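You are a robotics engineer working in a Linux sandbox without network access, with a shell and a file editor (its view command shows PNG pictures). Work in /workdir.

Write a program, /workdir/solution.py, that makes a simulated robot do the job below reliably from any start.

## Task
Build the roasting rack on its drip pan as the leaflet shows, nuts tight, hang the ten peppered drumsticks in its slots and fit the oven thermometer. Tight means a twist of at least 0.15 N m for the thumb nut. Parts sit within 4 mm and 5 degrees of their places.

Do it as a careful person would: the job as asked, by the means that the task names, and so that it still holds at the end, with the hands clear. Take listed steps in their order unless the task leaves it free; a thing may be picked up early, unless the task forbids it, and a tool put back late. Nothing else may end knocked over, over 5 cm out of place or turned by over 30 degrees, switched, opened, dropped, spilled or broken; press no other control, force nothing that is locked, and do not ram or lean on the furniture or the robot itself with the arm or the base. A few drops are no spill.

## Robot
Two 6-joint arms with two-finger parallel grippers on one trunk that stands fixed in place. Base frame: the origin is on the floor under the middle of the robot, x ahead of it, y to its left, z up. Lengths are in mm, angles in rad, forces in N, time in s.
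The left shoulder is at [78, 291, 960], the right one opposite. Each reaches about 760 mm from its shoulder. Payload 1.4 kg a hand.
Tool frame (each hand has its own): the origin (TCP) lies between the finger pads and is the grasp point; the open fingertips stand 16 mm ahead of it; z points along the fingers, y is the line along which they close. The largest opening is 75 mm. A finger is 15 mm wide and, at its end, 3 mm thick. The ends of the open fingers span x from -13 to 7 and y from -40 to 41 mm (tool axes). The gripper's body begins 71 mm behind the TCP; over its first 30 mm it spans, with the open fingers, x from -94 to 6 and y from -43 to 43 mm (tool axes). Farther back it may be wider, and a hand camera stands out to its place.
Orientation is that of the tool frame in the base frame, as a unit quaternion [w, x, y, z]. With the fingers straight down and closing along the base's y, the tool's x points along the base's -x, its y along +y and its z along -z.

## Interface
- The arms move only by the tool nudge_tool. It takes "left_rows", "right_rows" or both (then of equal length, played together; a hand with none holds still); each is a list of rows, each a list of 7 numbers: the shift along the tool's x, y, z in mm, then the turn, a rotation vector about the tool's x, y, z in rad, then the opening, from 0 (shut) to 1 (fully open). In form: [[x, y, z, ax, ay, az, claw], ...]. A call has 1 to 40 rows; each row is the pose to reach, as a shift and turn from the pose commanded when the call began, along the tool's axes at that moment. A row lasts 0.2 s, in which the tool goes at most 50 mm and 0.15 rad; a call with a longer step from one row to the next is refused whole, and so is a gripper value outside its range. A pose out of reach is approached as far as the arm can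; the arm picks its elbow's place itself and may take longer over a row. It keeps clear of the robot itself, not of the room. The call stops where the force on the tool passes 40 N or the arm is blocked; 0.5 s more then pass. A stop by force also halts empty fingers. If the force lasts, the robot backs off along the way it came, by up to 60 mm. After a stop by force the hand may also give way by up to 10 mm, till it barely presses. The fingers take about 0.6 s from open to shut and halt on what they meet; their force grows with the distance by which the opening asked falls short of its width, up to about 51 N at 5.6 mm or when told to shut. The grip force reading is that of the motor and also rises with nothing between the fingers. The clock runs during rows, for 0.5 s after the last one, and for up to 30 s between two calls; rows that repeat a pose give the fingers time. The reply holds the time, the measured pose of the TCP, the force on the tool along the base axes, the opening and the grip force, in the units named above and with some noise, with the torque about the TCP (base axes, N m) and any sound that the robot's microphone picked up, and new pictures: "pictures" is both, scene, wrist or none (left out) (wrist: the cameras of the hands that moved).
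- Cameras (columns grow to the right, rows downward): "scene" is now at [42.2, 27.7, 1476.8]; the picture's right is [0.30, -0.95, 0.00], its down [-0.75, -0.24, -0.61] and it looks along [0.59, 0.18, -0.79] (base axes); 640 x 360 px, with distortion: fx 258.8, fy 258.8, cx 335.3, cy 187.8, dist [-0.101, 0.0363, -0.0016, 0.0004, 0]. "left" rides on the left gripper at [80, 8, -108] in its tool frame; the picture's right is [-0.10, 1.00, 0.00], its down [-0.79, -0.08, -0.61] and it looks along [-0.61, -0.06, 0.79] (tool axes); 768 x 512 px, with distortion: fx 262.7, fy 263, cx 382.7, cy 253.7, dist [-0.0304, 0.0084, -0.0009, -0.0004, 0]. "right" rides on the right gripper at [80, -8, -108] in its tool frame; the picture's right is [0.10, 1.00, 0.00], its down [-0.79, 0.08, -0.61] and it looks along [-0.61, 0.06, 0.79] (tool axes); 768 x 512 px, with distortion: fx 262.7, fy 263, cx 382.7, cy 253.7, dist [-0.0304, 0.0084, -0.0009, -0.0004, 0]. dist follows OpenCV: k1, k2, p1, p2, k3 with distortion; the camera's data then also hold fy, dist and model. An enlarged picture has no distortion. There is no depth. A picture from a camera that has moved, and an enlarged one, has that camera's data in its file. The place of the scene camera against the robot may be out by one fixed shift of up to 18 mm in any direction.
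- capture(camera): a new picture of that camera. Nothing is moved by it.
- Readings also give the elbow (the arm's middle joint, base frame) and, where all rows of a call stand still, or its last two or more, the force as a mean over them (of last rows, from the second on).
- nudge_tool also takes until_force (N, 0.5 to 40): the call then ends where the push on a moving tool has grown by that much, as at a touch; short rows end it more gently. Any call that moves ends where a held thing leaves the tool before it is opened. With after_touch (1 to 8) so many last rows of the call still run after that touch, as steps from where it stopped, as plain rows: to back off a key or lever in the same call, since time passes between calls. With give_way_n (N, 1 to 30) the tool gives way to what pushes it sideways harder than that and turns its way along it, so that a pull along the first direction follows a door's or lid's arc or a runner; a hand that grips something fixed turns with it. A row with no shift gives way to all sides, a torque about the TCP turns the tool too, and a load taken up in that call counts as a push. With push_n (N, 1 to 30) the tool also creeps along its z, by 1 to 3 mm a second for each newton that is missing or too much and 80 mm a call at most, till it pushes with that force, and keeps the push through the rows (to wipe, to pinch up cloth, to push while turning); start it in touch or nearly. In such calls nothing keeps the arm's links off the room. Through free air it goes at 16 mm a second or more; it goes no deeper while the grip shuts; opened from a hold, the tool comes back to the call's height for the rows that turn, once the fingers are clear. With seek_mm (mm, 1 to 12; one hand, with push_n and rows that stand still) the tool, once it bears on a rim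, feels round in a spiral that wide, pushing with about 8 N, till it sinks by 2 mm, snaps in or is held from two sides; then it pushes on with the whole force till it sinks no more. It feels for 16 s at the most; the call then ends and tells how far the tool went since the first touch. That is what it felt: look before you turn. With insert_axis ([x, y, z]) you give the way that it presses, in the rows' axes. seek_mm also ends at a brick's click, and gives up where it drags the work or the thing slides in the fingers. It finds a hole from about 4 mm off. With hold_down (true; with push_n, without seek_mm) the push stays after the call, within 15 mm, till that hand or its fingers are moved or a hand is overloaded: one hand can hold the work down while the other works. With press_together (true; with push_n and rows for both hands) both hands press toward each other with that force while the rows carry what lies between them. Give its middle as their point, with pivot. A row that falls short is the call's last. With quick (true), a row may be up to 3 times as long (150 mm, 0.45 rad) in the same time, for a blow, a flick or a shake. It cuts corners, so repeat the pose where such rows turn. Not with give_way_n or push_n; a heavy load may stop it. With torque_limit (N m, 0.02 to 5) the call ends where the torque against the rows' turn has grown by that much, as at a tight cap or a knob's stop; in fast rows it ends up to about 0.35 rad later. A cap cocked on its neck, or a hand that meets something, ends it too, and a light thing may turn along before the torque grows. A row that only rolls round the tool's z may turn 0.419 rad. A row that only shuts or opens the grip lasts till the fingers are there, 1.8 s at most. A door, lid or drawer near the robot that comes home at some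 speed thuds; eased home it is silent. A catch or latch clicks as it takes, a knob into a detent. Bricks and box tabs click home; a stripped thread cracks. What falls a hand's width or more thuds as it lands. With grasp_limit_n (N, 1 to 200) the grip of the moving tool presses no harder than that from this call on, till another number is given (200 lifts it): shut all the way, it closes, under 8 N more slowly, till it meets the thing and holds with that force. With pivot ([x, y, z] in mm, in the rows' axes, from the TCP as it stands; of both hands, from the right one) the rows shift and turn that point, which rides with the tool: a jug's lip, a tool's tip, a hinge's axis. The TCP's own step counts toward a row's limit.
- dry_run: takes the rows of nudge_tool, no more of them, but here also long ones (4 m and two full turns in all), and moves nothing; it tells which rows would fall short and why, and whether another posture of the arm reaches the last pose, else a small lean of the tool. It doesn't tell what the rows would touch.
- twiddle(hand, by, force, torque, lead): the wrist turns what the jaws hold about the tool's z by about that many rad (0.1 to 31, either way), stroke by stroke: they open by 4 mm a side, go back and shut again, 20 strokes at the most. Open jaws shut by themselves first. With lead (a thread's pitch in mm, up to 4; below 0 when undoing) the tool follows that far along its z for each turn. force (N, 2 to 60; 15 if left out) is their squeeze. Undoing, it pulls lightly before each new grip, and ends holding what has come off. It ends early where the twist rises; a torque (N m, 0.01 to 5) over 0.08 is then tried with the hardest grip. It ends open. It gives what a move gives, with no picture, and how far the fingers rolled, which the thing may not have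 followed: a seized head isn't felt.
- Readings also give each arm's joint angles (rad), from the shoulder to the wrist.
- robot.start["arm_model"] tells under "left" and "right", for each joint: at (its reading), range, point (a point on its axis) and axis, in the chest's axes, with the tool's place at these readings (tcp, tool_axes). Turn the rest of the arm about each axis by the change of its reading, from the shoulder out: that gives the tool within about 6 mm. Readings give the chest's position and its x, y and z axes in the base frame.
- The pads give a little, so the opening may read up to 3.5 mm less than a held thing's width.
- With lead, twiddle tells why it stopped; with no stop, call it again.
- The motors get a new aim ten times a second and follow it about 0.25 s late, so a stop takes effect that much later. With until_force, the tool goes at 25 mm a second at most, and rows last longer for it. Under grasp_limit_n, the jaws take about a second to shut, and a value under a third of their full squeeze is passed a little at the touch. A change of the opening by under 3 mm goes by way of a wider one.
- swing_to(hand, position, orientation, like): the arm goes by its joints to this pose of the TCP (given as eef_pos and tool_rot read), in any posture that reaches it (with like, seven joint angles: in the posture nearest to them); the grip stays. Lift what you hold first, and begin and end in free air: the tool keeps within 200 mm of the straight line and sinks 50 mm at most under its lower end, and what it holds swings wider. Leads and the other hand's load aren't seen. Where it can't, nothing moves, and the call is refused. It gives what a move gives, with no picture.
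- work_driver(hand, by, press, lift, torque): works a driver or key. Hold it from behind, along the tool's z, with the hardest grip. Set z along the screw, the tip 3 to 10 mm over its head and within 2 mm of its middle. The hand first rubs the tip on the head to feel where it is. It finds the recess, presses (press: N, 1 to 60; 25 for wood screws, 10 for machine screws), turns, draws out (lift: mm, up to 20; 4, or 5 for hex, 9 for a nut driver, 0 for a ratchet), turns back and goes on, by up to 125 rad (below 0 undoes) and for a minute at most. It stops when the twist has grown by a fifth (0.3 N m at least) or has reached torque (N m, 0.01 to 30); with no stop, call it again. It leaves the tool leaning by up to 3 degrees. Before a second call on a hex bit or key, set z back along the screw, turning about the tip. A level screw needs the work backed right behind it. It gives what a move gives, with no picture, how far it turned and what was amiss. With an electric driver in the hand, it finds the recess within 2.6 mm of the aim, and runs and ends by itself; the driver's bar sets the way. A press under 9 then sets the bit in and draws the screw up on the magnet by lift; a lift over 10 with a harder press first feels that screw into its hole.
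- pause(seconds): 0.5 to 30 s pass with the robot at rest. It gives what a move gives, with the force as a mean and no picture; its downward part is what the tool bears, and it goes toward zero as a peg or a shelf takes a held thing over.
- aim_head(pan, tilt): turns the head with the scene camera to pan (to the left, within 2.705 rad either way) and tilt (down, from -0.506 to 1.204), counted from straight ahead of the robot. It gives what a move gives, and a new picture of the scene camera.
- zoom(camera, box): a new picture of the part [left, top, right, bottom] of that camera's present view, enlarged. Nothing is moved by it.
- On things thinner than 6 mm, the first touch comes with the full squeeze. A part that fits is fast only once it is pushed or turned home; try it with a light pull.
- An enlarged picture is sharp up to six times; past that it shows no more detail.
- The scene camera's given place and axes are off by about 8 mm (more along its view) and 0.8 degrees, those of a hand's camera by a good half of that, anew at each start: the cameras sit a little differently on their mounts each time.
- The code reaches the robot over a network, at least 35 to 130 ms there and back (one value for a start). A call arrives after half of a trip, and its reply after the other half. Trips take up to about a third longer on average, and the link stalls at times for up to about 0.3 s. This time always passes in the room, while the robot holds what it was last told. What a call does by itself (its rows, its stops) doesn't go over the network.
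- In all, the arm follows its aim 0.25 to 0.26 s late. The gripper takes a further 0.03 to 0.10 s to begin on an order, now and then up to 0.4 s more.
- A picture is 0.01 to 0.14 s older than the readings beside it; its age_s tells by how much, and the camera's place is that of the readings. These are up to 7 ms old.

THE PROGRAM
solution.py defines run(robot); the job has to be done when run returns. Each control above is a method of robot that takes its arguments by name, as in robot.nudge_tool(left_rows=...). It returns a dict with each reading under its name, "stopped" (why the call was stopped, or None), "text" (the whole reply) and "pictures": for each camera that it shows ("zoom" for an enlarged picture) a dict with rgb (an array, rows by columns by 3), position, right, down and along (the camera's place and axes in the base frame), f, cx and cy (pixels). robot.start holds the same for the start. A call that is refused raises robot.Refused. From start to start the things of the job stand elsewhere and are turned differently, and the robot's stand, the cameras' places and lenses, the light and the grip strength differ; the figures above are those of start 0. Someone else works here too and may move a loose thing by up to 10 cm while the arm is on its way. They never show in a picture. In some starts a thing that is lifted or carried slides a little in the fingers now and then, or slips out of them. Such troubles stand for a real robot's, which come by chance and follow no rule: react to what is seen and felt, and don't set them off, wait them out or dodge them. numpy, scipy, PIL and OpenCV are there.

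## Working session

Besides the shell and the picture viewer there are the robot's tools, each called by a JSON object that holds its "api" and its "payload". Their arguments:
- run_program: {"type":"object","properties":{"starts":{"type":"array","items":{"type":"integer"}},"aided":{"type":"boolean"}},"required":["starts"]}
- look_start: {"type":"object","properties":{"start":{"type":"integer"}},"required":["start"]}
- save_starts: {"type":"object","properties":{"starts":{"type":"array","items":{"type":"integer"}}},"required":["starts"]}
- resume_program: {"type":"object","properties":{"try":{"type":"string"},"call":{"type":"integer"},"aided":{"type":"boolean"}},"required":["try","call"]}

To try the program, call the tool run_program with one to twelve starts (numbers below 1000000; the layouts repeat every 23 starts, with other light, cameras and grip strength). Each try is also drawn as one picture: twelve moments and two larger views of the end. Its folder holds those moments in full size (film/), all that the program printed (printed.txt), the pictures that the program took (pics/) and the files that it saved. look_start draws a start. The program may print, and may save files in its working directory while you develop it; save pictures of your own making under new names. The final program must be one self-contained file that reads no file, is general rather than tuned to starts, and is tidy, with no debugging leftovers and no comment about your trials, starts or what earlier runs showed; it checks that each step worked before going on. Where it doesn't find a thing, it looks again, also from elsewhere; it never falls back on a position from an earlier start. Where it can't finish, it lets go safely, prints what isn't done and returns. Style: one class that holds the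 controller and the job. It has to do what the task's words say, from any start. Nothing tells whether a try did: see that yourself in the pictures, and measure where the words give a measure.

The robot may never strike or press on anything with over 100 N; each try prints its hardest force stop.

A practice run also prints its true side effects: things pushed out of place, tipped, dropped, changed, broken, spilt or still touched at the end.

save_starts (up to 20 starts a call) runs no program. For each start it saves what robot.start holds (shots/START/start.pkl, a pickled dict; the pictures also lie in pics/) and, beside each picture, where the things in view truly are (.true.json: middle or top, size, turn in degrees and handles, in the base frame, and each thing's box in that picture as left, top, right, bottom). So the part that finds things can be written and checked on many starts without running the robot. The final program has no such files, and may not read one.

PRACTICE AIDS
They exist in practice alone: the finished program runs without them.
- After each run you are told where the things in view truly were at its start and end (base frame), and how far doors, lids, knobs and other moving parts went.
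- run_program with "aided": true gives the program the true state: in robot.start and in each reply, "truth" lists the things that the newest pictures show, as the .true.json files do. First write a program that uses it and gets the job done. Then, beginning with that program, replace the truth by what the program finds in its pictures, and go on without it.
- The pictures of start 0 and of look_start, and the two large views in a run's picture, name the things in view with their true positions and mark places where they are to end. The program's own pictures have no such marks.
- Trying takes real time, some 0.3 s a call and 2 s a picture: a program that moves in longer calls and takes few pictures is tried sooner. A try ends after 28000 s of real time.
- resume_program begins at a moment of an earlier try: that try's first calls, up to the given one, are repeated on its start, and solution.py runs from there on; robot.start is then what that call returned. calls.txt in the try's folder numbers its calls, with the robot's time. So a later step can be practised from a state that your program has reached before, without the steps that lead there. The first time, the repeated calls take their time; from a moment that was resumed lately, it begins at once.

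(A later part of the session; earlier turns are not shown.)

```bash
cd /workdir/src; cat e_look.py
```

```text
    # Looking

    def landmarks(self, eye):
        """The edges of the kit that show from this place."""
        mat = rectangle_edges((0, 0, MAT_TOP), MAT_HALF, 14, 18)
        mat = edges_at(self.mat, mat[np.abs(mat[:, 1]) > 100])
        mat[faces(eye, mat), 2] = TABLE_TOP + 2
        rim = rectangle_edges((0, 0, PAN_RIM), PAN_HALF, 10, 12)
        sockets = [rectangle_edges((*corner, SOCKET_TOP), (10.5, 10.5), 5) for corner in CORNERS]
        fixed = np.vstack([mat[~over_pan(mat)], rim[~faces(eye, rim)]] + sockets)
        edges = [fixed[in_sight(eye, fixed[:, :3], self.boxes(skip=UNSEEN))]]
        for part in self.parts:
            if part.pose is not None and part.kind.landmark:
                outline = part_edges(part.kind, part.pose, eye, 4)[::part.kind.landmark]
                edges.append(outline[in_sight(eye, outline[:, :3], self.boxes(skip=UNSEEN + (part,)))])
        return np.vstack(edges)

    def covered(self, camera, view):
        """The view, with what the robot and its load hide of it masked out."""
        for hand, arm in self.arms.items():
            frames = self.shoulder(hand) @ np.array(link_frames(self.joints(hand)))
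            groups = ARM_BALLS + ((1, balls_along((0, 0, 0), (0, 0, 264), 45, 7)), (6, gripper_balls(hand, arm.width)))
            if camera == hand:
                groups = ((6, gripper_balls(hand, arm.width)[:-7]),)
                if arm.part is not None:
                    groups += ((6, part_balls(arm.part.kind, inverse(frames[6]) @ self.held(hand))),)
            for link, balls in groups if camera in (hand, "scene") else ():
                cover(view.mask, view, placed(frames[link], balls[:, :3]), balls[:, 3] + 4)
        return view

    def picture(self, hand):
        picture = self.call("capture", camera=hand)["pictures"][hand]
        self.arms[hand].read = camera_pose(picture) @ inverse(self.arms[hand].mount)
        return self.covered(hand, make_view(picture, self.camera(hand), self.gains[hand]))

    def balance(self, camera, views):
        """Takes the colour cast out of a camera's pictures, by the colour of the mat."""
        border = rectangle_edges((0, 0, MAT_TOP), np.subtract(MAT_HALF, 10), 6, 10)[:, :3]
        border = border[np.abs(border[:, 1]) > 110]
        colours = np.vstack([sample(view.soft, project(view, border))[in_view(view, project(view, border))] for view in views]) + 1
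        self.gains[camera] = self.gains[camera] * np.clip(MAT_COLOUR / np.median(colours / colours[:, 1:2], 0), 0.8, 1.25)

    def zoomed(self, camera, view, middle, half):
        size = np.array(view.image.shape[1::-1], float)
        middle = np.clip(middle, half, size - half)
        window = [int(v) for v in np.r_[middle - half, middle + half]]
        picture = self.call("zoom", camera=camera, box=window)["pictures"]["zoom"]
        return self.covered(camera, make_view(picture, view.pose, self.gains[camera]))

    def enlarged(self, camera, view, points, most=5.0):
        """An enlarged picture of these points, from a camera that has not moved since the view."""
        size = np.array(view.image.shape[1::-1], float)
        pixels = project(view, np.asarray(points, float))
        half = size / 2 * np.clip((np.ptp(pixels, axis=0) / size).max(), 1 / most, 0.9)
        return self.zoomed(camera, view, (pixels.min(0) + pixels.max(0)) / 2, half)

    def panorama(self, points):
        """A sharp picture of these points from the head, joined from enlarged ones."""
        view, times = self.survey(points), 3.6
        size = np.array(view.image.shape[1::-1], float)
        pixels = project(view, np.asarray(points, float))
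        low, high = np.maximum(pixels.min(0), 0), np.minimum(pixels.max(0), size)
        counts = np.ceil((high - low) * times / size * 1.05)
        focal, centre = view.focal * times, (view.centre - low) * times
        image = cv2.warpAffine(view.image, np.c_[times * np.eye(2), -low * times], tuple(int(v) for v in (high - low) * times))
        for tile in np.array(grid(*map(np.arange, counts))).T:
            part = self.zoomed("scene", view, low + (high - low) * (tile + 0.5) / counts, size / 2 / times)
            ratio = focal / part.focal
            cv2.warpAffine(part.image, np.c_[ratio * np.eye(2), centre - ratio * part.centre], image.shape[1::-1], image,
                           cv2.INTER_LINEAR, cv2.BORDER_TRANSPARENT)
        picture = {"rgb": image, "f": focal, "cx": centre[0] + 0.5, "cy": centre[1] + 0.5}
        return self.covered("scene", make_view(picture, view.pose, self.gains["scene"]))

    def learn_errors(self, hand, slopes, fit):
        """Takes over a fit of some quantities that depend on the arm's errors by these slopes."""
        arm = self.arms[hand]
        expected = slopes @ arm.covariance @ slopes.T
        gain = arm.covariance @ slopes.T @ np.linalg.inv(expected)
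        arm.errors = arm.errors + gain @ fit.values
        arm.covariance = arm.covariance - gain @ (expected - fit.covariance) @ gain.T

    def rough_matches(self, view, edges, spread):
        """A few changes of a camera's pose that put the edges about where the red of the mat ends."""
        best, edges = np.zeros((1, 6)), edges[::len(edges) // 200 + 1]
        for share, blur in ((1.2, 9), (0.45, 5), (0.2, 3), (0.1, 2)):
            changes = best[self.random.integers(len(best), size=4000)]
            changes = changes + share * self.random.multivariate_normal(np.zeros(6), spread, 4000)
            poses = frame(view.pose[:3, 3] + changes[:, :3], turn(changes[:, 3:]) @ view.pose[:3, :3])
            scores = edge_scores(view, edge_field(redness(view), blur), edges_at(view.pose @ inverse(poses), edges))
            best = changes[np.argsort(-scores)[:40]]
        return best[:12:3]

    def look(self, hand):
        """A picture from a hand, matched to the kit; the match corrects the model of the arm."""
        arm = self.arms[hand]
        view = self.picture(hand)
        joints = self.motor_joints(hand)
        if arm.seen_at is not None:
            kept = np.ones(len(arm.errors))
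            kept[PASSING] = np.exp(-0.05 - 2 * np.abs(joints - arm.seen_at).max())
            arm.errors = arm.errors * kept
            arm.covariance = arm.covariance * np.outer(kept, kept) + np.diag((1 - kept ** 2) * ERROR_PRIOR[1] ** 2)
        arm.seen_at = joints
        pose = view.pose = self.camera(hand)
        slopes = np.array([difference(self.camera(hand, arm.errors + 1e-4 * probe), pose) / 1e-4
                           for probe in np.eye(len(arm.errors))]).T
        spread = slopes @ arm.covariance @ slopes.T
        doubt = np.sqrt(np.trace(spread[3:, 3:]) + np.trace(spread[:3, :3]) / 250 ** 2)
        edges = thinned(view, self.landmarks(pose[:3, 3]))

        def attempt(covariance, start, reaches):
            return fit_edges([view], lambda change, _: edges_at(pose @ inverse(nudged(pose, change)), edges),
                             slopes @ covariance @ slopes.T, reaches, start)

        fit = attempt(arm.covariance, None, (5, 3, 2))
        if doubt > 1.0 * DEG:
            fits = [attempt(arm.covariance, start, (7, 5, 3, 2, 2)) for start in self.rough_matches(view, edges, spread)]
            fit = max([fit] + fits, key=lambda each: each.hits)
        elif fit.share < 0.72:
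            wider = arm.covariance.copy()
            wider[PASSING, PASSING] += np.diag(3 * ERROR_PRIOR[1, PASSING]) ** 2
            second = attempt(wider, None, (12, 8, 5, 3, 2))
            if second.hits > max(45, 1.15 * fit.hits) and second.share > 0.55:
                fit, arm.covariance = second, wider
        view.matched = fit.hits >= 35 and fit.share > 0.5
        doubtful = not view.matched or fit.share < 0.58 or np.linalg.norm(fit.values[:3]) > 8
        if doubtful and "unexplored" not in self.obstacles and self.survey(RACK).pushed:
            return self.look(hand)
        if view.matched:
            self.learn_errors(hand, slopes, fit)
            view.pose = self.camera(hand)
        return view

    def find_site(self):
        """Finds the mat with the pan on it, and the leaflet, with the head camera."""
        self.site, self.mat = frame((440, 30, 0)), np.eye(4)
        for pan, tilt in ((0, 1.0), (0.25, 0.95), (-0.25, 0.95)):
            picture = self.call("aim_head", pan=pan, tilt=tilt)["pictures"]["scene"]
            view = self.covered("scene", make_view(picture, inverse(self.site) @ camera_pose(picture), self.gains["scene"]))
            mat = level_search(view, redness(view), self.landmarks(view.pose[:3, 3])[::2],
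                               ((12, 3 * DEG, (14, 22, 5), 4), (4, DEG, (3, 3, 3), 2.5)))
            edges, level = self.landmarks(placed(inverse(mat), [view.pose[:3, 3]])[0]), mat @ frame((0, 0, MAT_TOP))
            fit = fit_edges([view], lambda change, _: edges_at(nudged(level, change) @ frame((0, 0, -MAT_TOP)), edges),
                            [20, 20, 12, 0.7 * DEG, 0.7 * DEG, 3 * DEG], (8, 5, 3, 2, 2))
            if fit.share > 0.5:
                mat = nudged(mat, fit.values * [1, 1, 0, 0, 0, 1])
                self.site, self.head_error = self.site @ mat, frame((0, 0, MAT_TOP)) @ inverse(nudged(level, fit.values)) @ mat
                view.pose = self.head_error @ inverse(mat) @ view.pose
                self.leaflet = find_leaflet(view)
                self.balance("scene", [view])
                return
        raise Trouble("the mat with the pan is not in sight")

    def place_room(self):
        """Records the obstacles other than the parts."""
        chest = frame(np.mean([self.shoulder(hand)[:3, 3] for hand in HANDS], 0), self.site[:3, :3].T)
        self.obstacles.update(robot=robot_boxes(chest), pan=pan_boxes(),
                              sockets=[block((*corner - 10.5, TABLE_TOP), (*corner + 10.5, SOCKET_TOP)) for corner in CORNERS],
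                              holders=[block((-12, -12, 0), (12, 12, 18), self.mat @ holder) for holder in self.holders],
                              leaflet=[block((-8, -216, -160), (305, 216, 8), self.mat @ self.leaflet)],
                              ground=[block((-240, -620, 600), (600, 620, TABLE_TOP - BRUSH), self.mat),
                                      block((*np.negative(MAT_HALF), 700), (*MAT_HALF, MAT_TOP - BRUSH), self.mat)])

    def face(self, points):
        """Turns the head to some points, and gives its view."""
        way = placed(self.site, [np.mean(points, 0)])[0] - HEAD
        picture = self.call("aim_head", pan=float(np.arctan2(way[1], way[0])),
                            tilt=float(min(1.2, np.arctan2(-way[2], np.hypot(*way[:2])))))["pictures"]["scene"]
        return self.covered("scene", make_view(picture, self.head_error @ inverse(self.site) @ camera_pose(picture), self.gains["scene"]))

    def survey(self, points):
        """The head's view of some points, matched to the kit; the match also tells whether the pan has been pushed."""
        view = self.face(points)
        pose, views = view.pose, [view, self.enlarged("scene", view, points)]
        landmarks = self.landmarks(pose[:3, 3])
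        shown = {id(each): thinned(each, landmarks) for each in views}

        def motion(change):
            return frame((*change[6:8], 0), spin(2, change[8]))

        def shape(change, each):
            edges = shown[id(each)]
            return edges_at(pose @ inverse(nudged(pose, change)), np.where(over_pan(edges)[:, None], edges_at(motion(change), edges), edges))

        head = [3, 3, 3, 0.3 * DEG, 0.3 * DEG, 0.3 * DEG]
        fit = fit_edges(views, shape, head + [2, 2, 0.7 * DEG], (5, 3, 2, 2))
        edges = shown[id(view)][over_pan(shown[id(view)])]
        if len(edges) > 20:
            rough = level_search(view, view.soft, edges, ((8, 3 * DEG, (13, 13, 4), 1.8), (2.5, DEG, (3, 3, 3), 1)))
            second = fit_edges(views, shape, head + [50, 50, 10 * DEG], (5, 3, 2, 2), np.r_[np.zeros(6), difference(rough, np.eye(4))[[0, 1, 5]]])
            fit = second if second.hits > 1.03 * fit.hits + 6 else fit
        way = np.linalg.norm(fit.values[6:] * [1, 1, 150])
        view.pushed = fit.hits >= 40 and way > 1.8
        if fit.hits >= 40:
            view.pose = inverse(motion(fit.values)) @ nudged(pose, fit.values)
            self.head_error = view.pose @ inverse(pose) @ self.head_error
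        if view.pushed:
            self.follow_pan(motion(fit.values))
            if way > 8:
                raise Trouble("the pan has been pushed")
        return view

    def follow_pan(self, motion):
        """Moves the site frame along with the pan; all that is not over the pan stays behind."""
        back = inverse(motion)
        self.site, self.mat, self.head_error = self.site @ motion, back @ self.mat, self.head_error @ motion
        for part in self.parts:
            if part.pose is not None and not over_pan(middle_of(part.kind, part.pose)):
                part.pose = back @ part.pose
        for arm in self.arms.values():
            arm.covariance[SHOULDER_SHIFT, SHOULDER_SHIFT] += np.diag([1.5, 1.5, 0]) ** 2
            if arm.part is not None and not over_pan(arm.source[:3, 3]):
                arm.source, arm.lifted = back @ arm.source, back @ arm.lifted
        self.place_room()

    def calibrate(self, hand):
        """Shows the kit to a hand's camera from several postures, then finds the fingers in its pictures."""
        arm, inward = self.arms[hand], MIRROR[hand]
        way = -self.shoulder(hand)[:2, 3]
        self.set_jaws(hand, FULL_OPENING)
        for attempt in range(3):
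            arm.errors, arm.covariance, views = ERROR_PRIOR[0].copy(), np.diag(ERROR_PRIOR[1] ** 2), []
            for aside, out, height, lean, roll, tilt in np.roll(VIEWPOINTS, attempt, 0):
                heading = np.arctan2(way[1], way[0]) - inward * aside * DEG
                origin = self.shoulder(hand)[:3, 3] * [1, 1, 0] + (out * np.cos(heading), out * np.sin(heading), height)
                pose = frame(origin, pointing(heading, lean * DEG) @ spin(0, inward * tilt * DEG) @ spin(2, -inward * roll * DEG))
                if self.strain(hand, pose[None, None], self.boxes(), FULL_OPENING, least=5)[0] < np.inf:
                    self.travel(hand, pose)
                    views.append(self.look(hand))
            if sum(view.matched for view in views) >= max(4, len(views) - 1) and self.find_fingers(hand, views):
                self.balance(hand, views)
                return
        raise Trouble("the %s hand's camera could not be matched to the kit" % hand)

    def find_fingers(self, hand, views):
        arm = self.arms[hand]
        mount, edges = nudged(arm.mount, arm.errors[MOUNT]), finger_edges(arm.width)
        views = [Record(**{**vars(view), "pose": mount, "mask": None}) for view in views]
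        shifts = np.array(grid(*[np.arange(-9, 9.1, 1.2)] * 3)).T
        start = shifts[np.argmax(sum(edge_scores(view, edge_field(view.soft, 1.5), edges_at(frame(-shifts), edges)) for view in views))]
        fit = fit_edges(views, lambda change, _: edges_at(mount @ inverse(nudged(mount, change)), edges),
                        arm.covariance[MOUNT, MOUNT], (3, 2, 2), np.r_[start, 0, 0, 0])
        if fit.share > 0.5:
            self.learn_errors(hand, np.eye(len(arm.errors))[MOUNT], fit)
        return fit.share > 0.5
```

```bash
cd /workdir/src; cat f_find.py
```

```text
    # Finding the parts

    def known(self, kind, fitted=False):
        return [part for part in self.parts if part.kind is kind and part.fitted == fitted and part.pose is not None]

    def missing(self, kind):
        return kind.count - sum(part.kind is kind for part in self.parts)

    def occupant(self, kind, goal, fitted=True):
        """The part of this kind that stands at a goal, if any."""
        return next((part for part in self.known(kind, fitted)
                     if part.pose[2, 2] > 0.9 and np.linalg.norm(part.pose[:3, 3] - goal[:3, 3]) < 26), None)

    def forget(self, parts):
        self.parts = [part for part in self.parts if not any(part is other for other in parts)]

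    def give_up(self, part):
        """Takes a part off the record, and keeps the head from finding it at that spot again for a while."""
        self.vain_spots.append((part.kind.name, middle_of(part.kind, part.pose)))
        self.forget([part])

    def ground(self, low, high, step=4.0):
        """Spots on whatever a part can lie on, between two corners."""
        x, y = grid(*(np.arange(low[k], high[k], step) for k in (0, 1)))
        on_pan, on_mat = np.c_[x, y], placed(inverse(self.mat), np.c_[x, y, 0 * x])[:, :2]
        under = [(np.abs(on_pan) < PAN_HALF).all(1), (np.abs(on_mat) < MAT_HALF).all(1), ((on_mat > TABLE[0]) & (on_mat < TABLE[1])).all(1)]
        spots = np.c_[x, y, np.select(under, [PAN_FLOOR, MAT_TOP, TABLE_TOP])]
        on_plate = spots[(np.abs(on_pan) < PLATE_HALF).all(1)] * [1, 1, 0] + PLATE_TOP * UP
        spots = np.vstack([spots[np.any(under, 0)]] + [on_plate for _ in self.known(PLATE, fitted=True)])
        return spots[distances(spots + 20 * UP, self.obstacles["leaflet"]) > 0]

    def unexplained(self, view, but):
        """The view with the edges of the pan and the leaflet, and the parts on record but for these, masked out."""
        walls = np.vstack([rectangle_edges((0, 0, z), np.subtract(PAN_HALF, inward), 4, 10)
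                           for z, inward in ((PAN_RIM, 1), (PAN_RIM - 8, 3), (PAN_FLOOR, 7), (MAT_TOP, 2))]
                          + [edges_at(self.mat @ self.leaflet, line_edges((0, -215, 0), (0, 215, 0), 100))])
        balls = np.vstack([np.c_[walls[:, :3], np.full(len(walls), 4.5)], np.c_[CORNERS, np.full((4, 2), (770, 18))]])
        balls = balls[in_sight(view.pose[:3, 3], balls[:, :3], self.plate_boxes())]
        for part in self.parts:
            if part.pose is not None and not any(part is other for other in but) and not (part.kind is PLATE and part.fitted):
                balls = np.vstack([balls, part_balls(part.kind, part.pose) + [0, 0, 0, 3 + 12 * (part.kind is PLATE)]])
        return Record(**{**vars(view), "mask": cover(view.mask.copy(), view, balls[:, :3], balls[:, 3])})

    def plate_boxes(self):
        return [each for plate in self.known(PLATE, fitted=True) for each in part_boxes(PLATE, plate.pose)]

    def sighted(self, view, kind, spots, rests, most, but=()):
        """Fits of parts in a view that are neither on record, but for these, nor in each other's way."""
        others, found = self.boxes(skip=FIXTURES + tuple(but)), []
        spots = spots[in_sight(view.pose[:3, 3], spots + 12 * UP, self.plate_boxes())]
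        view = self.unexplained(view, tuple(but) + (tuple(self.known(POST)) if kind is LEG else ()))
        for fit in search(view, kind, spots, rests, self.random, most):
            balls = part_balls(kind, fit.pose)
            if fit.score > 0.33 and fit.share > 0.55 and (distances(balls[:, :3], others) > 0.4 * balls[:, 3]).all():
                found.append(fit)
                others = others + part_boxes(kind, fit.pose)
        return found[:most]

    def take_stock(self, view, kind, spots):
        """Puts the missing parts of a kind that a view shows on record."""
        for rests in (kind.rests[:1], kind.rests) if kind is LEG else (kind.rests,):
            for fit in self.sighted(view, kind, spots, rests, self.missing(kind)) if self.missing(kind) else ():
                self.parts.append(part_at(kind, fit.pose))

    def overview(self, kinds):
        """Looks over the table with the head, for the missing parts of these kinds."""
        self.park()
        corners = placed(self.mat, corners_of((*np.subtract(TABLE[0], 25), TABLE_TOP), (*TABLE[1], TABLE_TOP + 40)))
        view = self.panorama(corners)
        for kind in kinds:
            spots = self.ground(corners.min(0), corners.max(0))
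            for name, spot in self.vain_spots:
                spots = spots[(np.linalg.norm(spots[:, :2] - spot[:2], axis=1) > 20) | (name != kind.name)]
            self.take_stock(view, kind, spots)

    def aim_hand(self, point, aside=0.0):
        """Brings a hand's camera to where it sees a point from about this far aside; returns that hand, if any."""
        turned_by, lean, distance = grid(np.arange(-90, 91, 15) * DEG, np.arange(-20, 50, 15) * DEG, (200, 260, 320))
        options = []
        for hand in HANDS:
            way = point - self.shoulder(hand)[:3, 3]
            eyes = self.arms[hand].mount[:3, 3] + distance[:, None] * np.array([-0.35, 0, 0.94])
            tools = frame(point, pointing(np.arctan2(way[1], way[0]) + turned_by, lean)) @ frame(-eyes)
            costs = self.strain(hand, tools[:, None], self.boxes(), FULL_OPENING, least=7.9)
            costs += 2 * np.abs(turned_by - aside) + np.abs(lean) + distance / 200 + np.linalg.norm(way) / 300
            options.append((costs.min(), hand, tools[costs.argmin()]))
        cost, hand, tool = min(options, key=lambda option: option[0])
        if cost == np.inf:
            return None
        self.park(but=hand)
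        self.arms[hand].opening = FULL_OPENING
        self.travel(hand, tool)
        return hand

    def find(self, kinds):
        """Looks for the missing parts of these kinds: with the head, then with the hands from all sides, till one of the first is found."""
        if any(self.missing(kind) for kind in kinds):
            self.overview(kinds)
        spots = [spot for name, spot in self.vain_spots if name == kinds[0].name][-3:]
        for spot in spots + [np.array([x, y, MAT_TOP]) for y in (-430, -200, 0, 200, 430) for x in (150, -90)]:
            for aside in (-0.8, 0.8):
                hand = not self.known(kinds[0]) and self.aim_hand(spot, aside)
                if hand:
                    view = self.look(hand)
                    for kind in kinds:
                        self.take_stock(view, kind, self.ground(spot - 170, spot + 170))
        if not self.known(kinds[0]):
            self.vain_spots = []

    def close_look(self, hand, part):
        """Finds a part again from the hand above it; False if it is not near its place on record."""
        view = self.look(hand)
        kind, middle, around = part.kind, middle_of(part.kind, part.pose), self.boxes(skip=UNSEEN + (part,))
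        if kind is DRUMSTICK and part.pose[2, 2] > 0.7:
            fit = self.sight_fitted(part, hand, view)
            part.pose = fit.pose if fit.score > kind.plain else part.pose
            return True
        near = self.enlarged(hand, view, surroundings(kind, part.pose, 14))
        fits = [refit(near, kind, part.pose, resting_spread(kind), around, self.random)]
        if kind in (NUT, THERMOMETER):
            spots = self.ground(middle - 14, middle + 14, 2)
            fits += search(near, kind, spots[np.abs(spots[:, 2] - middle[2]) < 45], kind.rests, self.random, 1)
        scores = pose_scores(near, edge_field(near.soft, near.scale), kind, np.array([fit.pose for fit in fits]), 2.5)
        fit = fits[np.argmax(scores + [fit.share for fit in fits])]
        if kind is NUT:
            level = fit_part([near], kind, rested(kind, fit.pose), resting_spread(kind) * np.diag([1, 1, 4, 0.1, 0.1, 1]), around)
            fit = level if level.share > fit.share - 0.1 else fit
        if fit.share > (0.66 if kind is NUT else 0.55):
            part.pose = fit.pose
            return True
        for fit in self.sighted(view, kind, self.ground(middle - 130, middle + 130), kind.rests, 1, but=(part,)):
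            part.pose = fit.pose
            return False
        self.give_up(part)
        raise Trouble("a %s is no longer where it was" % kind.name)

    def sight_plate(self, hand, view):
        """Measures how the plate lies in a hand, from the head, which has not moved since the view. Gives the places of its holes."""
        self.check_grip(hand)
        pose = self.held(hand)
        near = self.enlarged("scene", view, placed(pose, corners_of((-170, -85, 0), (170, 85, 0))))
        fit = refit(near, PLATE, pose, np.diag([3, 3, 2.5, 0.02, 0.02, 0.03]) ** 2, (), self.random)
        if fit.share > 0.5:
            self.arms[hand].hold = inverse(self.tool(hand)) @ fit.pose
        return placed(self.held(hand), HOLES * np.sign(pose[0, 0]))

    def sight_mouth(self, hand, view, place):
        """The held part's place, by where the hand's camera, which has not moved since the view, sees what it slips into or over."""
        kind = self.arms[hand].part.kind
        mouth = shifted(place, kind.depth * UP)
        edges = edges_at(mouth, kind.mouth(placed(inverse(mouth), [view.pose[:3, 3]])[0], 1.5))
        near = self.enlarged(hand, view, placed(mouth, corners_of((-22, -22, -22), (22, 22, 10))))
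        shifts = np.array(grid(*[np.arange(-6, 6.1, 0.5)] * 2, [0])).T
        scores = edge_scores(near, edge_field(near.soft, near.scale), edges_at(frame(shifts), edges))
        fit = fit_edges([near], lambda shift, _: edges_at(frame(shift), edges), [2, 2, 1], (3, 2, 2),
                        shifts[np.argmax(scores - 0.002 * (shifts ** 2).sum(1))])
        if fit.share > 0.5:
            return shifted(place, fit.values)
        self.survey(RACK)
        return place

    def check_hold(self, hand):
        """Measures how the part lies between the fingers; returns the view."""
        self.check_grip(hand)
        arm = self.arms[hand]
        kind, view = arm.part.kind, self.look(hand)
        tool, fingers = self.tool(hand), finger_boxes(arm.width)
        hold = inverse(tool) @ self.held(hand)
        near = view if kind is DRUMSTICK else self.enlarged(hand, view, surroundings(kind, tool @ hold, 22 if kind is LEG else 10))
        near = Record(**{**vars(near), "pose": inverse(tool) @ view.pose, "mask": None})
        # The part can slide along the pads, most of all downward, and turn about the point where they meet it.
        lever = middle_of(kind, hold) - [0, 0, 8]
        slopes = np.block([[np.eye(3), np.cross(np.eye(3), lever).T], [np.zeros((3, 3)), np.eye(3)]])
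        spread = slopes @ np.diag([1.5, 0.7, 1.5, 0.012, 0.04, 0.02]) ** 2 @ slopes.T
        if kind is DRUMSTICK:
            arm.hold = fit_part([near], kind, swung(near, hold), spread, fingers).pose
            return view
        fit = refit(near, kind, hold, spread, fingers, self.random)
        for slip in range(-6, 40 if kind is LEG else 10, 3) if fit.share < 0.85 else ():
            slipped = fit_part([near], kind, shifted(hold, -slip * tool[2, :3] * [1, 0, 1]), spread, fingers)
            fit = slipped if slipped.share > fit.share + 0.06 else fit
        if fit.share > 0.45:
            arm.hold = fit.pose
        if kind is LEG:
            arm.hold = fit_part([near], kind, traced_to_foot(near, arm.hold), spread / 9, fingers, (2, 2)).pose
        return view

    def sight_fitted(self, part, camera, view):
        """Fits a part that should be in its place, from a camera that has not moved since the view."""
        kind = part.kind
        near = self.enlarged(camera, view, surroundings(kind, part.pose, 12))
        return fit_in_place(near, kind, part.pose, self.boxes(skip=UNSEEN + (part,)), self.random)

    def rack_view(self):
        self.park()
        return self.survey(RACK)

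    def confirm(self, part, goal):
        """Makes sure that a part is in its place; what the head's camera doubts, a hand's camera settles."""
        kind, tolerance = part.kind, part.kind.tolerance + part.allowance

        def miss(fit):
            offset = (fit.pose[:3, 3] - goal[:3, 3]) * [1, 1, kind is not NUT]
            return np.linalg.norm(offset) if fit.score > kind.plain else np.inf

        fit = self.sight_fitted(part, "scene", self.rack_view())
        hand = miss(fit) > tolerance and self.aim_hand(placed(part.pose, [kind.holds.heights[0] * UP])[0])
        if hand:
            fit = min(fit, self.sight_fitted(part, hand, self.look(hand)), key=miss)
        if miss(fit) == np.inf:
            self.forget([part])
            raise Trouble("a %s is not in its place" % kind.name)
        if miss(fit) > tolerance:
            part.pose, part.fitted, part.allowance = fit.pose, False, part.allowance + 0.4
            raise Trouble("a %s sits %.1f mm off its place" % (kind.name, miss(fit)))
        return fit

    def reclaim(self, kind, goal):
        """Takes a missing part on record again if the head sees it in its place after all."""
        part = part_at(kind, goal, fitted=True)
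        if self.sight_fitted(part, "scene", self.rack_view()).score > kind.plain:
            self.parts.append(part)
            self.confirm(part, goal)
```

```bash
cd /workdir/src; cat g_handle.py
```

```text
    # Handling

    def backed_off(self, tools, distance):
        """Tool poses drawn back, half along the fingers and half upward."""
        return shifted(tools, distance * unit(UP - tools[..., :3, 2]))

    def standing_off(self, hand, tool):
        """The tool pose drawn back so far that the hand is well clear of everything, if it can be."""
        tools = self.backed_off(tool, np.array([[50], [65], [80], [95]]))
        joints, gaps = self.solve(hand, tools), np.full(len(tools), -np.inf)
        reached = self.margin(hand, joints) > 0.04
        if reached.any():
            gaps[reached] = self.clearance(hand, joints[reached], self.boxes(), self.arms[hand].opening)
        return tools[np.argmax(np.minimum(gaps, 14))]

    def awkwardness(self, tools):
        """The camera has to look down on the work, and level jaws are best."""
        return 30 * np.maximum(tools[..., 2, :3] @ CAMERA_AXIS + 0.4, 0) ** 2 + 2 * np.abs(tools[..., 2, 1])

    def hold_costs(self, kind, poses, skip=(), rise=32):
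        """For each pose of a part, and each hold of either hand: the cost of that hold, and the tool's pose."""
        holds = kind.holds
        alike = poses[:, None] @ frame(axes=spin(2, np.arange(kind.alike) * 2 * np.pi / kind.alike))
        tools = alike[:, None] @ holds.tools[:, None]
        widths = np.broadcast_to(holds.widths[:, None], tools.shape[:3])
        likely = (tools[..., 2, 2] < -0.1) & (np.abs(tools[..., 2, 1]) < 0.72) & np.isfinite(holds.costs)[:, None]
        boxes, results = self.boxes(skip=skip), []
        for hand in HANDS:
            costs = np.full(tools.shape[:3], np.inf)
            for k, width in zip(*grid(np.arange(len(poses)), np.unique(holds.widths))):
                chosen = likely[k] & (widths[k] == width)
                if chosen.any():
                    some = tools[k, chosen]
                    ways = np.stack([some, shifted(some, rise * UP), self.backed_off(some, 50)], 1)
                    hidden = ~in_sight(middle_of(kind, poses[k]), placed(ways[:, 2], [CAMERA_PLACE])[:, 0], boxes)
                    costs[k, chosen] = self.strain(hand, ways, boxes, width + JAW_ROOM) + self.awkwardness(some) + 3 * hidden
            best = costs.argmin(2)
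            results.append((costs.min(2) + holds.costs / 2, np.take_along_axis(tools, best[..., None, None, None], 2)[:, :, 0]))
        return [np.concatenate(each, 1) for each in zip(*results)]

    def slot_strain(self, hand, tools, goal, skip=()):
        ways = np.stack([shifted(tools, 7 * UP), shifted(tools, (0, 60 * np.sign(goal[1, 3]), 9)), self.backed_off(tools, 50)], 1)
        return self.strain(hand, ways, self.boxes(skip=skip), 28 + JAW_ROOM) + self.awkwardness(tools)

    def slot_costs(self, goal, skip):
        """The same for a drumstick in its slot. It swings in the fingers, so every hold leads to the hand's best pose."""
        heading, lean = grid(np.arange(0, 360, 7.5) * DEG, np.arange(0, 80, 10) * DEG)
        tools = knuckle_holds(knuckle_of(goal), heading, lean)
        costs = np.array([self.slot_strain(hand, tools, goal, skip) for hand in HANDS]) + 3 * np.abs(np.cos(heading))
        count = len(DRUMSTICK.holds.costs)
        return np.repeat(costs.min(1), count)[None], np.repeat(tools[costs.argmin(1)], count, 0)[None]

    def straightened(self, hand, goal, tool):
        """A tool pose at a slot, turned from this one, as far as there is room, till the held drumstick hangs straight."""
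        self.check_hold(hand)
        righting, shares = np.cross((tool @ self.arms[hand].hold)[:3, 2], UP), np.linspace(0, 1, 9)
        tools = np.array([self.carrying(hand, goal, nudged(tool, np.r_[0, 0, 0, share * righting])) for share in shares])
        return tools[np.argmin(self.slot_strain(hand, tools, goal) + (righting @ righting) * ((1 - shares) / 0.035) ** 2)]

    def stops(self, kind, goal):
        """Poses in which a part can be set down, away from a goal."""
        if kind is LEG:
            sockets = frame(np.c_[CORNERS, np.full(4, PAN_FLOOR)])
            return np.array([socket for socket in sockets if np.linalg.norm(socket - goal) > 10
                             and not self.occupant(LEG, socket) and not self.occupant(LEG, socket, fitted=False)])
        if kind not in (NUT, THERMOMETER):
            return ()
        spots = np.vstack([self.ground((-120, -520), (121, -519), 30), self.ground((-120, -390), (121, 391), 30)])
        spots = spots[spots[:, 2] < PAN_FLOOR]
        spots = spots[distances(spots + 12 * UP, self.boxes(skip=("ground", "robot"))) > (40 if kind is NUT else 70)]
        for spot, gap in [(goal[:3, 3], 170)] + [(spot, 55) for _, spot in self.vain_spots]:
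            spots = spots[np.linalg.norm(spots - spot, axis=1) > gap]
        chosen = []
        for hand, out in zip(*grid(HANDS, (260, 360, 460))) if len(spots) else ():
            reach = np.linalg.norm(spots[:, :2] - self.shoulder(hand)[:2, 3], axis=1)
            chosen.append(np.argmin(np.abs(reach - out) + 0.15 * np.abs(spots[:, 1]) + 500 * (spots[:, 1] * MIRROR[hand] > 0)))
        poses = [posed(kind, spot + height * UP, spin(2, heading * DEG) @ spin(1, tilt * DEG))
                 for spot in spots[sorted(set(chosen))] for tilt, height, headings in kind.rests[:3]
                 for heading in range(0, 360, 30 if tilt % 180 else 360)]
        return np.array(poses + [frame((x, 0, PLATE_TOP)) for x in (-100, -55, 55) if kind is NUT])

    def next_move(self, kind, goal):
        """The first move that takes a part to a goal.

        Where no one hold serves well all the way, the part is set down at stops and taken anew."""
        astray = self.occupant(kind, goal, fitted=False)
        parts, skip = ([astray], (astray,)) if astray else (self.known(kind), ())
        if not parts:
            raise Trouble("no %s is in sight" % kind.name)
        taking, tools = map(np.concatenate, zip(*(self.hold_costs(kind, part.pose[None], (part,)) for part in parts)))
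        if kind is DRUMSTICK:
            (onward,), (ends,) = self.slot_costs(goal, skip)
            taking += [[5.0 * (part.pose[1, 3] * goal[1, 3] < 0)] for part in parts]
            if astray:
                taking, tools = self.slot_costs(shifted(astray.pose, 3 * UP), skip)
        else:
            (onward,), (ends,) = self.hold_costs(kind, goal[None], skip, kind.depth + 14)
        places, final = np.repeat(goal[None], len(onward), 0), np.ones(len(onward), bool)
        stops = self.stops(kind, goal)
        if len(stops) and taking.min() + onward.min() + 2 * REGRASP_COST < (taking + onward).min():
            costs, halts = self.hold_costs(kind, stops, rise=45 if kind is LEG else 32)
            # A part that is set down a step or two off its resting tilt settles by itself.
            runs, offsets = np.arange(len(onward)).reshape(-1, 36), np.array([0] if kind is LEG else [0, 1, -1, 2, -2])
            steps, askew = np.array([np.roll(runs, offset, 1).ravel() for offset in offsets]), 3 * offsets[:, None] ** 2
            for _ in range(3):
                setting = costs[:, steps] + askew + (costs + onward).min(1)[:, None, None] + REGRASP_COST
                stop, step = np.divmod(setting.reshape(-1, len(onward)).argmin(0), len(offsets))
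                better = np.flatnonzero(setting.min((0, 1)) < onward)
                onward[better], places[better], final[better] = setting.min((0, 1))[better], stops[stop[better]], False
                ends[better] = halts[stop[better], steps[step[better], better]]
        which, best = divmod(np.argmin(taking + onward), len(onward))
        if taking[which, best] + onward[best] == np.inf:
            return self.clearing_move(parts)
        return planned(parts[which], best, tools[which, best], ends[best], places[best], final[best])

    def clearing_move(self, blocked):
        """A move that takes a small loose part out of the way of one of these parts."""
        for part in blocked:
            for other in self.known(THERMOMETER) + self.known(NUT):
                stops = self.stops(other.kind, part.pose)
                if other is not part and len(stops) and np.linalg.norm(middle_of(other.kind, other.pose) - part.pose[:3, 3]) < 140:
                    (taking,), (tools,) = self.hold_costs(other.kind, other.pose[None], (other,))
                    costs, halts = self.hold_costs(other.kind, stops)
                    stop, best = divmod(np.argmin(costs + taking), len(taking))
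                    if costs[stop, best] + taking[best] < np.inf:
                        return planned(other, best, tools[best], halts[stop, best], stops[stop], False)
        for part in blocked:
            self.give_up(part)
        raise Trouble("no %s is within reach" % blocked[0].kind.name)

    def lift_way(self, move, pose):
        """Tool poses that lift a part off its pose. A drumstick is drawn up over its thick end till it hangs,
        with the hand leaning a little less than it will at the slot."""
        hand, kind, tool = move.hand, move.part.kind, self.tool(move.hand)
        if kind is not DRUMSTICK or pose[2, 2] > 0.7:
            return self.reachable(hand, shifted(tool, np.linspace(0, kind.lift, kind.lift // 8 + 2)[:, None] * UP))
        knuckle = knuckle_of(pose)
        inward, outward = unit((self.shoulder(hand)[:3, 3] - knuckle) * [1, 1, 0]), unit(pose[:3, 2] * [-1, -1, 0])
        pull, aside, lean = grid((0, 30, 60, 90), np.arange(-30, 31, 15) * DEG, np.arange(-10, 60, 10) * DEG)
        ends = knuckle_holds(knuckle + 75 * outward + 162 * UP + pull[:, None] * inward, heading_of(tool) + aside, lean)
        changes = np.array([difference(end, tool) for end in ends])
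        ways = np.array([[nudged(tool, change * share ** np.array([1.6, 1.6, 1, 1, 1, 1])) for share in np.linspace(0, 1, 17)]
                         for change in changes])
        costs = self.strain(hand, ways[:, 4::2], self.boxes(), 28, least=0.5)
        costs += pull / 40 + 2 * np.abs(aside) + 4 * np.abs(lean + 0.12 - lean_of(move.end))
        if costs.min() == np.inf:
            raise Trouble("there is no room to lift a drumstick")
        return ways[costs.argmin()]

    def pick_up(self, move):
        """Takes a part as planned; False if it turns out to lie elsewhere."""
        hand, part, kind = move.hand, move.part, move.part.kind
        arm, before = self.arms[hand], part.pose
        self.park(but=hand)
        arm.opening = move.width + JAW_ROOM
        self.travel(hand, self.standing_off(hand, move.tool))
        if not self.close_look(hand, part):
            return False
        grip = frame(move.height * UP)
        shift, (old, new) = (part.pose @ grip - before @ grip)[:3, 3], (before[:3, 2], part.pose[:3, 2])
        if np.linalg.norm(shift) > 10 or old @ new < np.cos(9 * DEG):
            return False
        yaw = np.cross(old, new)[2] if abs(old[2]) < 0.9 else difference(part.pose, before)[5] * (kind.alike < 8)
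        tool = nudged(move.tool, np.r_[shift * [1, 1, 1 if kind is NUT else 0.5], 0, 0, yaw])
        self.slide(hand, self.backed_off(tool, 8), step=12)
        self.settle(hand, tool, 1.5)
        width = self.set_jaws(hand, 0, kind.squeeze)
        if not -4.5 < width - move.width < 3 or width < 0.4:
            self.forget([part] if width < 0.3 * move.width else [])
            raise Trouble("the fingers shut to %.1f mm on a %s" % (width, kind.name))
        # The pads centre the part and square it up.
        hold = inverse(self.tool(hand)) @ part.pose @ grip
        hold[1, 3] = 0
        squared = hold[1, :3] * (np.abs(hold[1, :3]) > 0.7 if kind is LEG or abs(hold[1, 2]) > 0.7 else [1, 1, 0])
        arm.hold = nudged(hold, np.r_[0, 0, 0, np.cross(hold[:3, :3] @ squared, [0, 1, 0])]) @ inverse(grip)
        arm.source, part.pose = part.pose, None
        try:
            arm.lifted = self.lift_way(move, arm.source)
        except Trouble:
            part.pose = arm.source
            raise
        arm.part, arm.grip_width = part, width
        self.follow(hand, self.solve(hand, arm.lifted))
        self.check_grip(hand)
        return True

    def check_grip(self, hand):
        arm = self.arms[hand]
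        if arm.width < 0.6 * arm.grip_width:
            name = arm.part.kind.name
            self.forget([arm.part])
            arm.part = None
            raise Trouble("a %s slipped out of the fingers" % name)

    def carrying(self, hand, place, tool):
        """The tool pose, near this one, that puts the held part at a place."""
        arm = self.arms[hand]
        if arm.part.kind is DRUMSTICK:
            return shifted(tool, knuckle_of(place) - knuckle_of(tool @ arm.hold))
        sector = 2 * np.pi / arm.part.kind.alike
        about = (inverse(place) @ tool @ arm.hold)[:2, :2]
        about = np.arctan2(about[1, 0] - about[0, 1], about[0, 0] + about[1, 1])
        about = about if sector < 0.5 else np.round(about / sector) * sector
        return place @ frame(axes=spin(2, about)) @ inverse(arm.hold)

    def let_go(self, hand, pose, fitted=False):
        """Opens the fingers, with the arm's push taken off first, and draws the hand back. Returns the part."""
        arm = self.arms[hand]
        self.slide(hand, self.tool(hand), learn=0)
        part, arm.part = arm.part, None
        part.pose, part.fitted = pose, fitted
        self.draw_back(hand)
        return part

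    def draw_back(self, hand):
        arm = self.arms[hand]
        if arm.opening == 0:
            self.set_jaws(hand, arm.width + JAW_ROOM, 200)
        tool = self.tool(hand)
        length = np.linalg.norm(self.standing_off(hand, tool) - tool)
        way = self.backed_off(tool, np.r_[0, 4, np.arange(14, length, 14), length][:, None])
        self.follow(hand, self.solve(hand, self.reachable(hand, way)))

    def set_down(self, hand, tool, place):
        self.travel(hand, shifted(tool, 25 * UP))
        self.check_grip(hand)
        self.look(hand)
        self.slide(hand, shifted(tool, -3 * UP), step=4, learn=0)
        self.let_go(hand, place)

    def hovering(self, hand, place, tool, variety):
        """A tool pose from which the held part and its place show side by side."""
        kind, tool = self.arms[hand].part.kind, self.carrying(hand, place, tool)
        inward, across = -unit(place[:3, 3] * [1, 1, 0]), unit(tool[:3, 1] * [1, 1, 0])
        aside = np.copysign(26, across @ inward) * across + 20 * (inward - across * (across @ inward))
        share, gap = grid((0, 0.5, 1) if kind is LEG else (0,), np.linspace(8, kind.hover, 6))
        tools = shifted(tool, share[:, None] * aside + (kind.depth + gap[:, None]) * UP)
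        joints = self.solve(hand, tools)
        free = self.margin(hand, joints) > 0.03
        free[free] = self.clearance(hand, joints[free], self.boxes(), self.arms[hand].width) > 3
        return tools[np.argmax(free * (gap + 30 * share + variety * self.random.random(len(gap))))]

    def sink(self, hand, tool, depth):
        """From just over the mouth, lowers the held part as long as it gives way. If it is stopped early, it is lifted out again."""
        arm = self.arms[hand]
        place = tool @ arm.hold
        levels = [depth + 4, *np.linspace(depth - 7, -6, int(depth / 22) + 2)]
        for start, end, step, lag in zip(levels, levels[1:], (2.5, 5, 5, 5, 5), (3.6, 9, 9, 9, 9)):
            self.plumb(hand, tool, start, end, step)
            self.check_grip(hand)
            height = (self.held(hand) - place)[2, 3]
            if height > end + lag:
                break
        sunk = height < depth / 2
        if sunk and arm.part.kind is NUT:
            self.check_hold(hand)
            *aside, height = (self.held(hand) - place)[:3, 3]
            sunk = height < 0.6 * depth and np.hypot(*aside) < 3.2
        if not sunk:
            self.plumb(hand, tool, end, depth + 7, 7)
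        return sunk

    def mate(self, hand, place, tool):
        """Lowers the held part into or over its place; where it is stopped at the mouth, it is lifted and tried elsewhere."""
        arm, depth, misses = self.arms[hand], self.arms[hand].part.kind.depth, []
        for attempt in range(7):
            self.travel(hand, self.hovering(hand, place, tool, 20 * attempt))
            tip = arm.hold[:3, 3]
            view = self.check_hold(hand)
            misses = misses if np.linalg.norm(arm.hold[:3, 3] - tip) < 2 else []
            seat = self.sight_mouth(hand, view, place)
            self.glide(hand, shifted(self.carrying(hand, seat, tool), (depth + 9) * UP))
            for _ in range(4):
                guess = best_guess(self.random, seat[:3, 3] - view.pose[:3, 3], np.zeros((1, 3)), misses)
                tool = self.carrying(hand, nudged(seat, guess), tool)
                self.settle(hand, shifted(tool, (depth + 4) * UP), 0.6, [arm.hold[:3, 3]], height=0.25)
                misses.append([(self.held(hand) - seat)[:2, 3]])
                if self.sink(hand, tool, depth):
                    return
        raise Trouble("a %s does not go into its place" % arm.part.kind.name)

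    def bring(self, kind, goal):
        """Picks up a part with a hold that serves at the goal; returns the hand and the tool's pose there."""
        for _ in range(10):
            move = self.next_move(kind, goal)
            if not self.pick_up(move):
                continue
            if move.final:
                return move.hand, move.end
            if move.part.kind is LEG:
                self.mate(move.hand, move.place, move.end)
                self.let_go(move.hand, move.place)
            else:
                self.set_down(move.hand, move.end, move.place)
        raise Trouble("a %s cannot be got into a hold that serves" % kind.name)

    def put_back(self, hand):
        """Returns the held part to where it was taken from."""
        arm = self.arms[hand]
        self.check_grip(hand)
        if arm.part.kind is LEG and arm.source[2, 2] > 0.9:
            self.mate(hand, arm.source, arm.lifted[0])
        else:
            self.glide(hand, arm.lifted[-1])
            self.follow(hand, self.solve(hand, arm.lifted[::-1]), learn=0)
        self.let_go(hand, arm.source)

    def recover(self):
        """Gets both hands empty and clear of the work."""
        for hand, arm in self.arms.items():
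            arm.spurned.append(arm.aim)
            for _ in range(2):
                with suppress(*self.troubles):
                    if arm.part is not None:
                        self.put_back(hand)
            if arm.part is not None:
                self.forget([arm.part])
                arm.part = None
            with suppress(*self.troubles):
                if arm.opening == 0 or self.clearance(hand, self.joints(hand), self.boxes(), arm.width) < 10:
                    self.draw_back(hand)
        with suppress(*self.troubles):
            self.park()
            if "pan" in self.obstacles and "unexplored" not in self.obstacles:
                self.survey(RACK)

    # Screwing

    def stroke_plan(self, nut, seat):
        """The hand, its lean and the two headings of the longest clockwise stroke round a nut on its stud."""
        plans = []
        for hand, lean in zip(*grid(HANDS, np.arange(0, 70, 10) * DEG)):
            way = seat[:3, 3] - self.shoulder(hand)[:3, 3]
            headings = np.arctan2(way[1], way[0]) + np.arange(93, -94, -3) * DEG
            ways = shifted(nut_holds(seat, headings, lean)[:, None], np.array([[4], [12]]) * UP)
            free = np.isfinite(self.strain(hand, ways, self.boxes(skip=(nut,)), NUT_OPENING, least=3))
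            free &= self.margin(hand, self.solve(hand, ways)).min(1) > 0.12
            plans += [Record(hand=str(hand), seat=seat, lean=lean, first=headings[start], last=headings[end - 1])
                      for start, end in np.flatnonzero(np.diff(np.r_[0, free, 0])).reshape(-1, 2) if end > start + 5]
        if not plans:
            raise Trouble("no hand can turn a nut")
        return max(plans, key=lambda plan: plan.first - plan.last - 0.8 * plan.lean)

    def go_round(self, plan, start, end, step, **options):
        """Swings the tool round a nut from one heading to another."""
        headings = start + (end - start) * eased(int(abs(end - start) / step) + 1)
        self.follow(plan.hand, self.solve(plan.hand, nut_holds(plan.seat, headings, plan.lean)), **options)

    def check_nut_grip(self, hand):
        if not 18 < self.arms[hand].width < 28:
            raise Trouble("the fingers miss a nut")

    def run_down(self, plan, nut):
        """Turns a nut down to its seat and a little on, in quick strokes with a grip that slips once it is seated."""
        step, slipped = 0.24 if plan.lean else 0.4, False
        while nut.pose[2, 3] > PLATE_TOP - 0.3 * THREAD_PITCH and not slipped:
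            with suppress(Trouble):
                self.go_round(plan, plan.first, plan.last, step, learn=0, quick=True, opening=0, grasp_limit_n=RUNNING_SQUEEZE)
            self.check_nut_grip(plan.hand)
            slipped = not self.arms[plan.hand].in_step
            nut.pose = shifted(nut.pose, (plan.last + 0.08 - plan.first) / (2 * np.pi) * THREAD_PITCH * UP)
            self.go_round(plan, plan.last, plan.first, step, quick=True, opening=NUT_OPENING, grasp_limit_n=200)

    def test_stroke(self, plan, idle=None):
        """A slow stroke, which gives the twist read at each of its steps.

        Without the twists of an idle stroke it is idle itself; with them it grips, and ends once the nut resists."""
        hand, twists = plan.hand, []
        headings = np.linspace(plan.first, max(plan.last, plan.first - 1.2), 4)
        self.settle(hand, nut_holds(plan.seat, plan.first, plan.lean), 1.5, tries=2)
        if idle is not None:
            self.set_jaws(hand, 0, TESTING_SQUEEZE)
            self.check_nut_grip(hand)
        for k, (start, end) in enumerate(zip(headings, headings[1:])):
            self.go_round(plan, start, end, 0.13, learn=0)
            twists.append(self.arms[hand].torque[2])
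            if idle is not None and twists[k] > idle[k] + TIGHT_TWIST:
                break
        self.go_round(plan, end, plan.first, 0.24, quick=True, opening=NUT_OPENING, grasp_limit_n=200)
        return np.array(twists)

    def tighten(self, nut, seat):
        """Runs a nut down its stud, and turns it on until it resists a twist well over the one asked for."""
        plan = self.stroke_plan(nut, seat)
        hand, start = plan.hand, nut_holds(seat, plan.first, plan.lean)
        self.park(but=hand)
        self.arms[hand].opening = NUT_OPENING
        self.travel(hand, self.backed_off(start, 32))
        self.look(hand)
        self.slide(hand, shifted(start, 6 * UP), step=8)
        idle = self.test_stroke(plan)
        for _ in range(5):
            self.run_down(plan, nut)
            twists = self.test_stroke(plan, idle)
            nut.tight = twists[-1] > idle[len(twists) - 1] + TIGHT_TWIST
            nut.pose = seat if nut.tight else shifted(seat, 0.7 * THREAD_PITCH * UP)
            if nut.tight:
                break
        self.draw_back(hand)
        height = self.confirm(nut, seat).pose[2, 3] - PLATE_TOP
        if height > 3 or not nut.tight:
            # A nut that is still high and turns freely has not caught the thread, and is put on anew.
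            nut.pose, nut.fitted, nut.tight = shifted(seat, height * UP), nut.tight or height < 4.5, False
            raise Trouble("a nut does not come tight")
```

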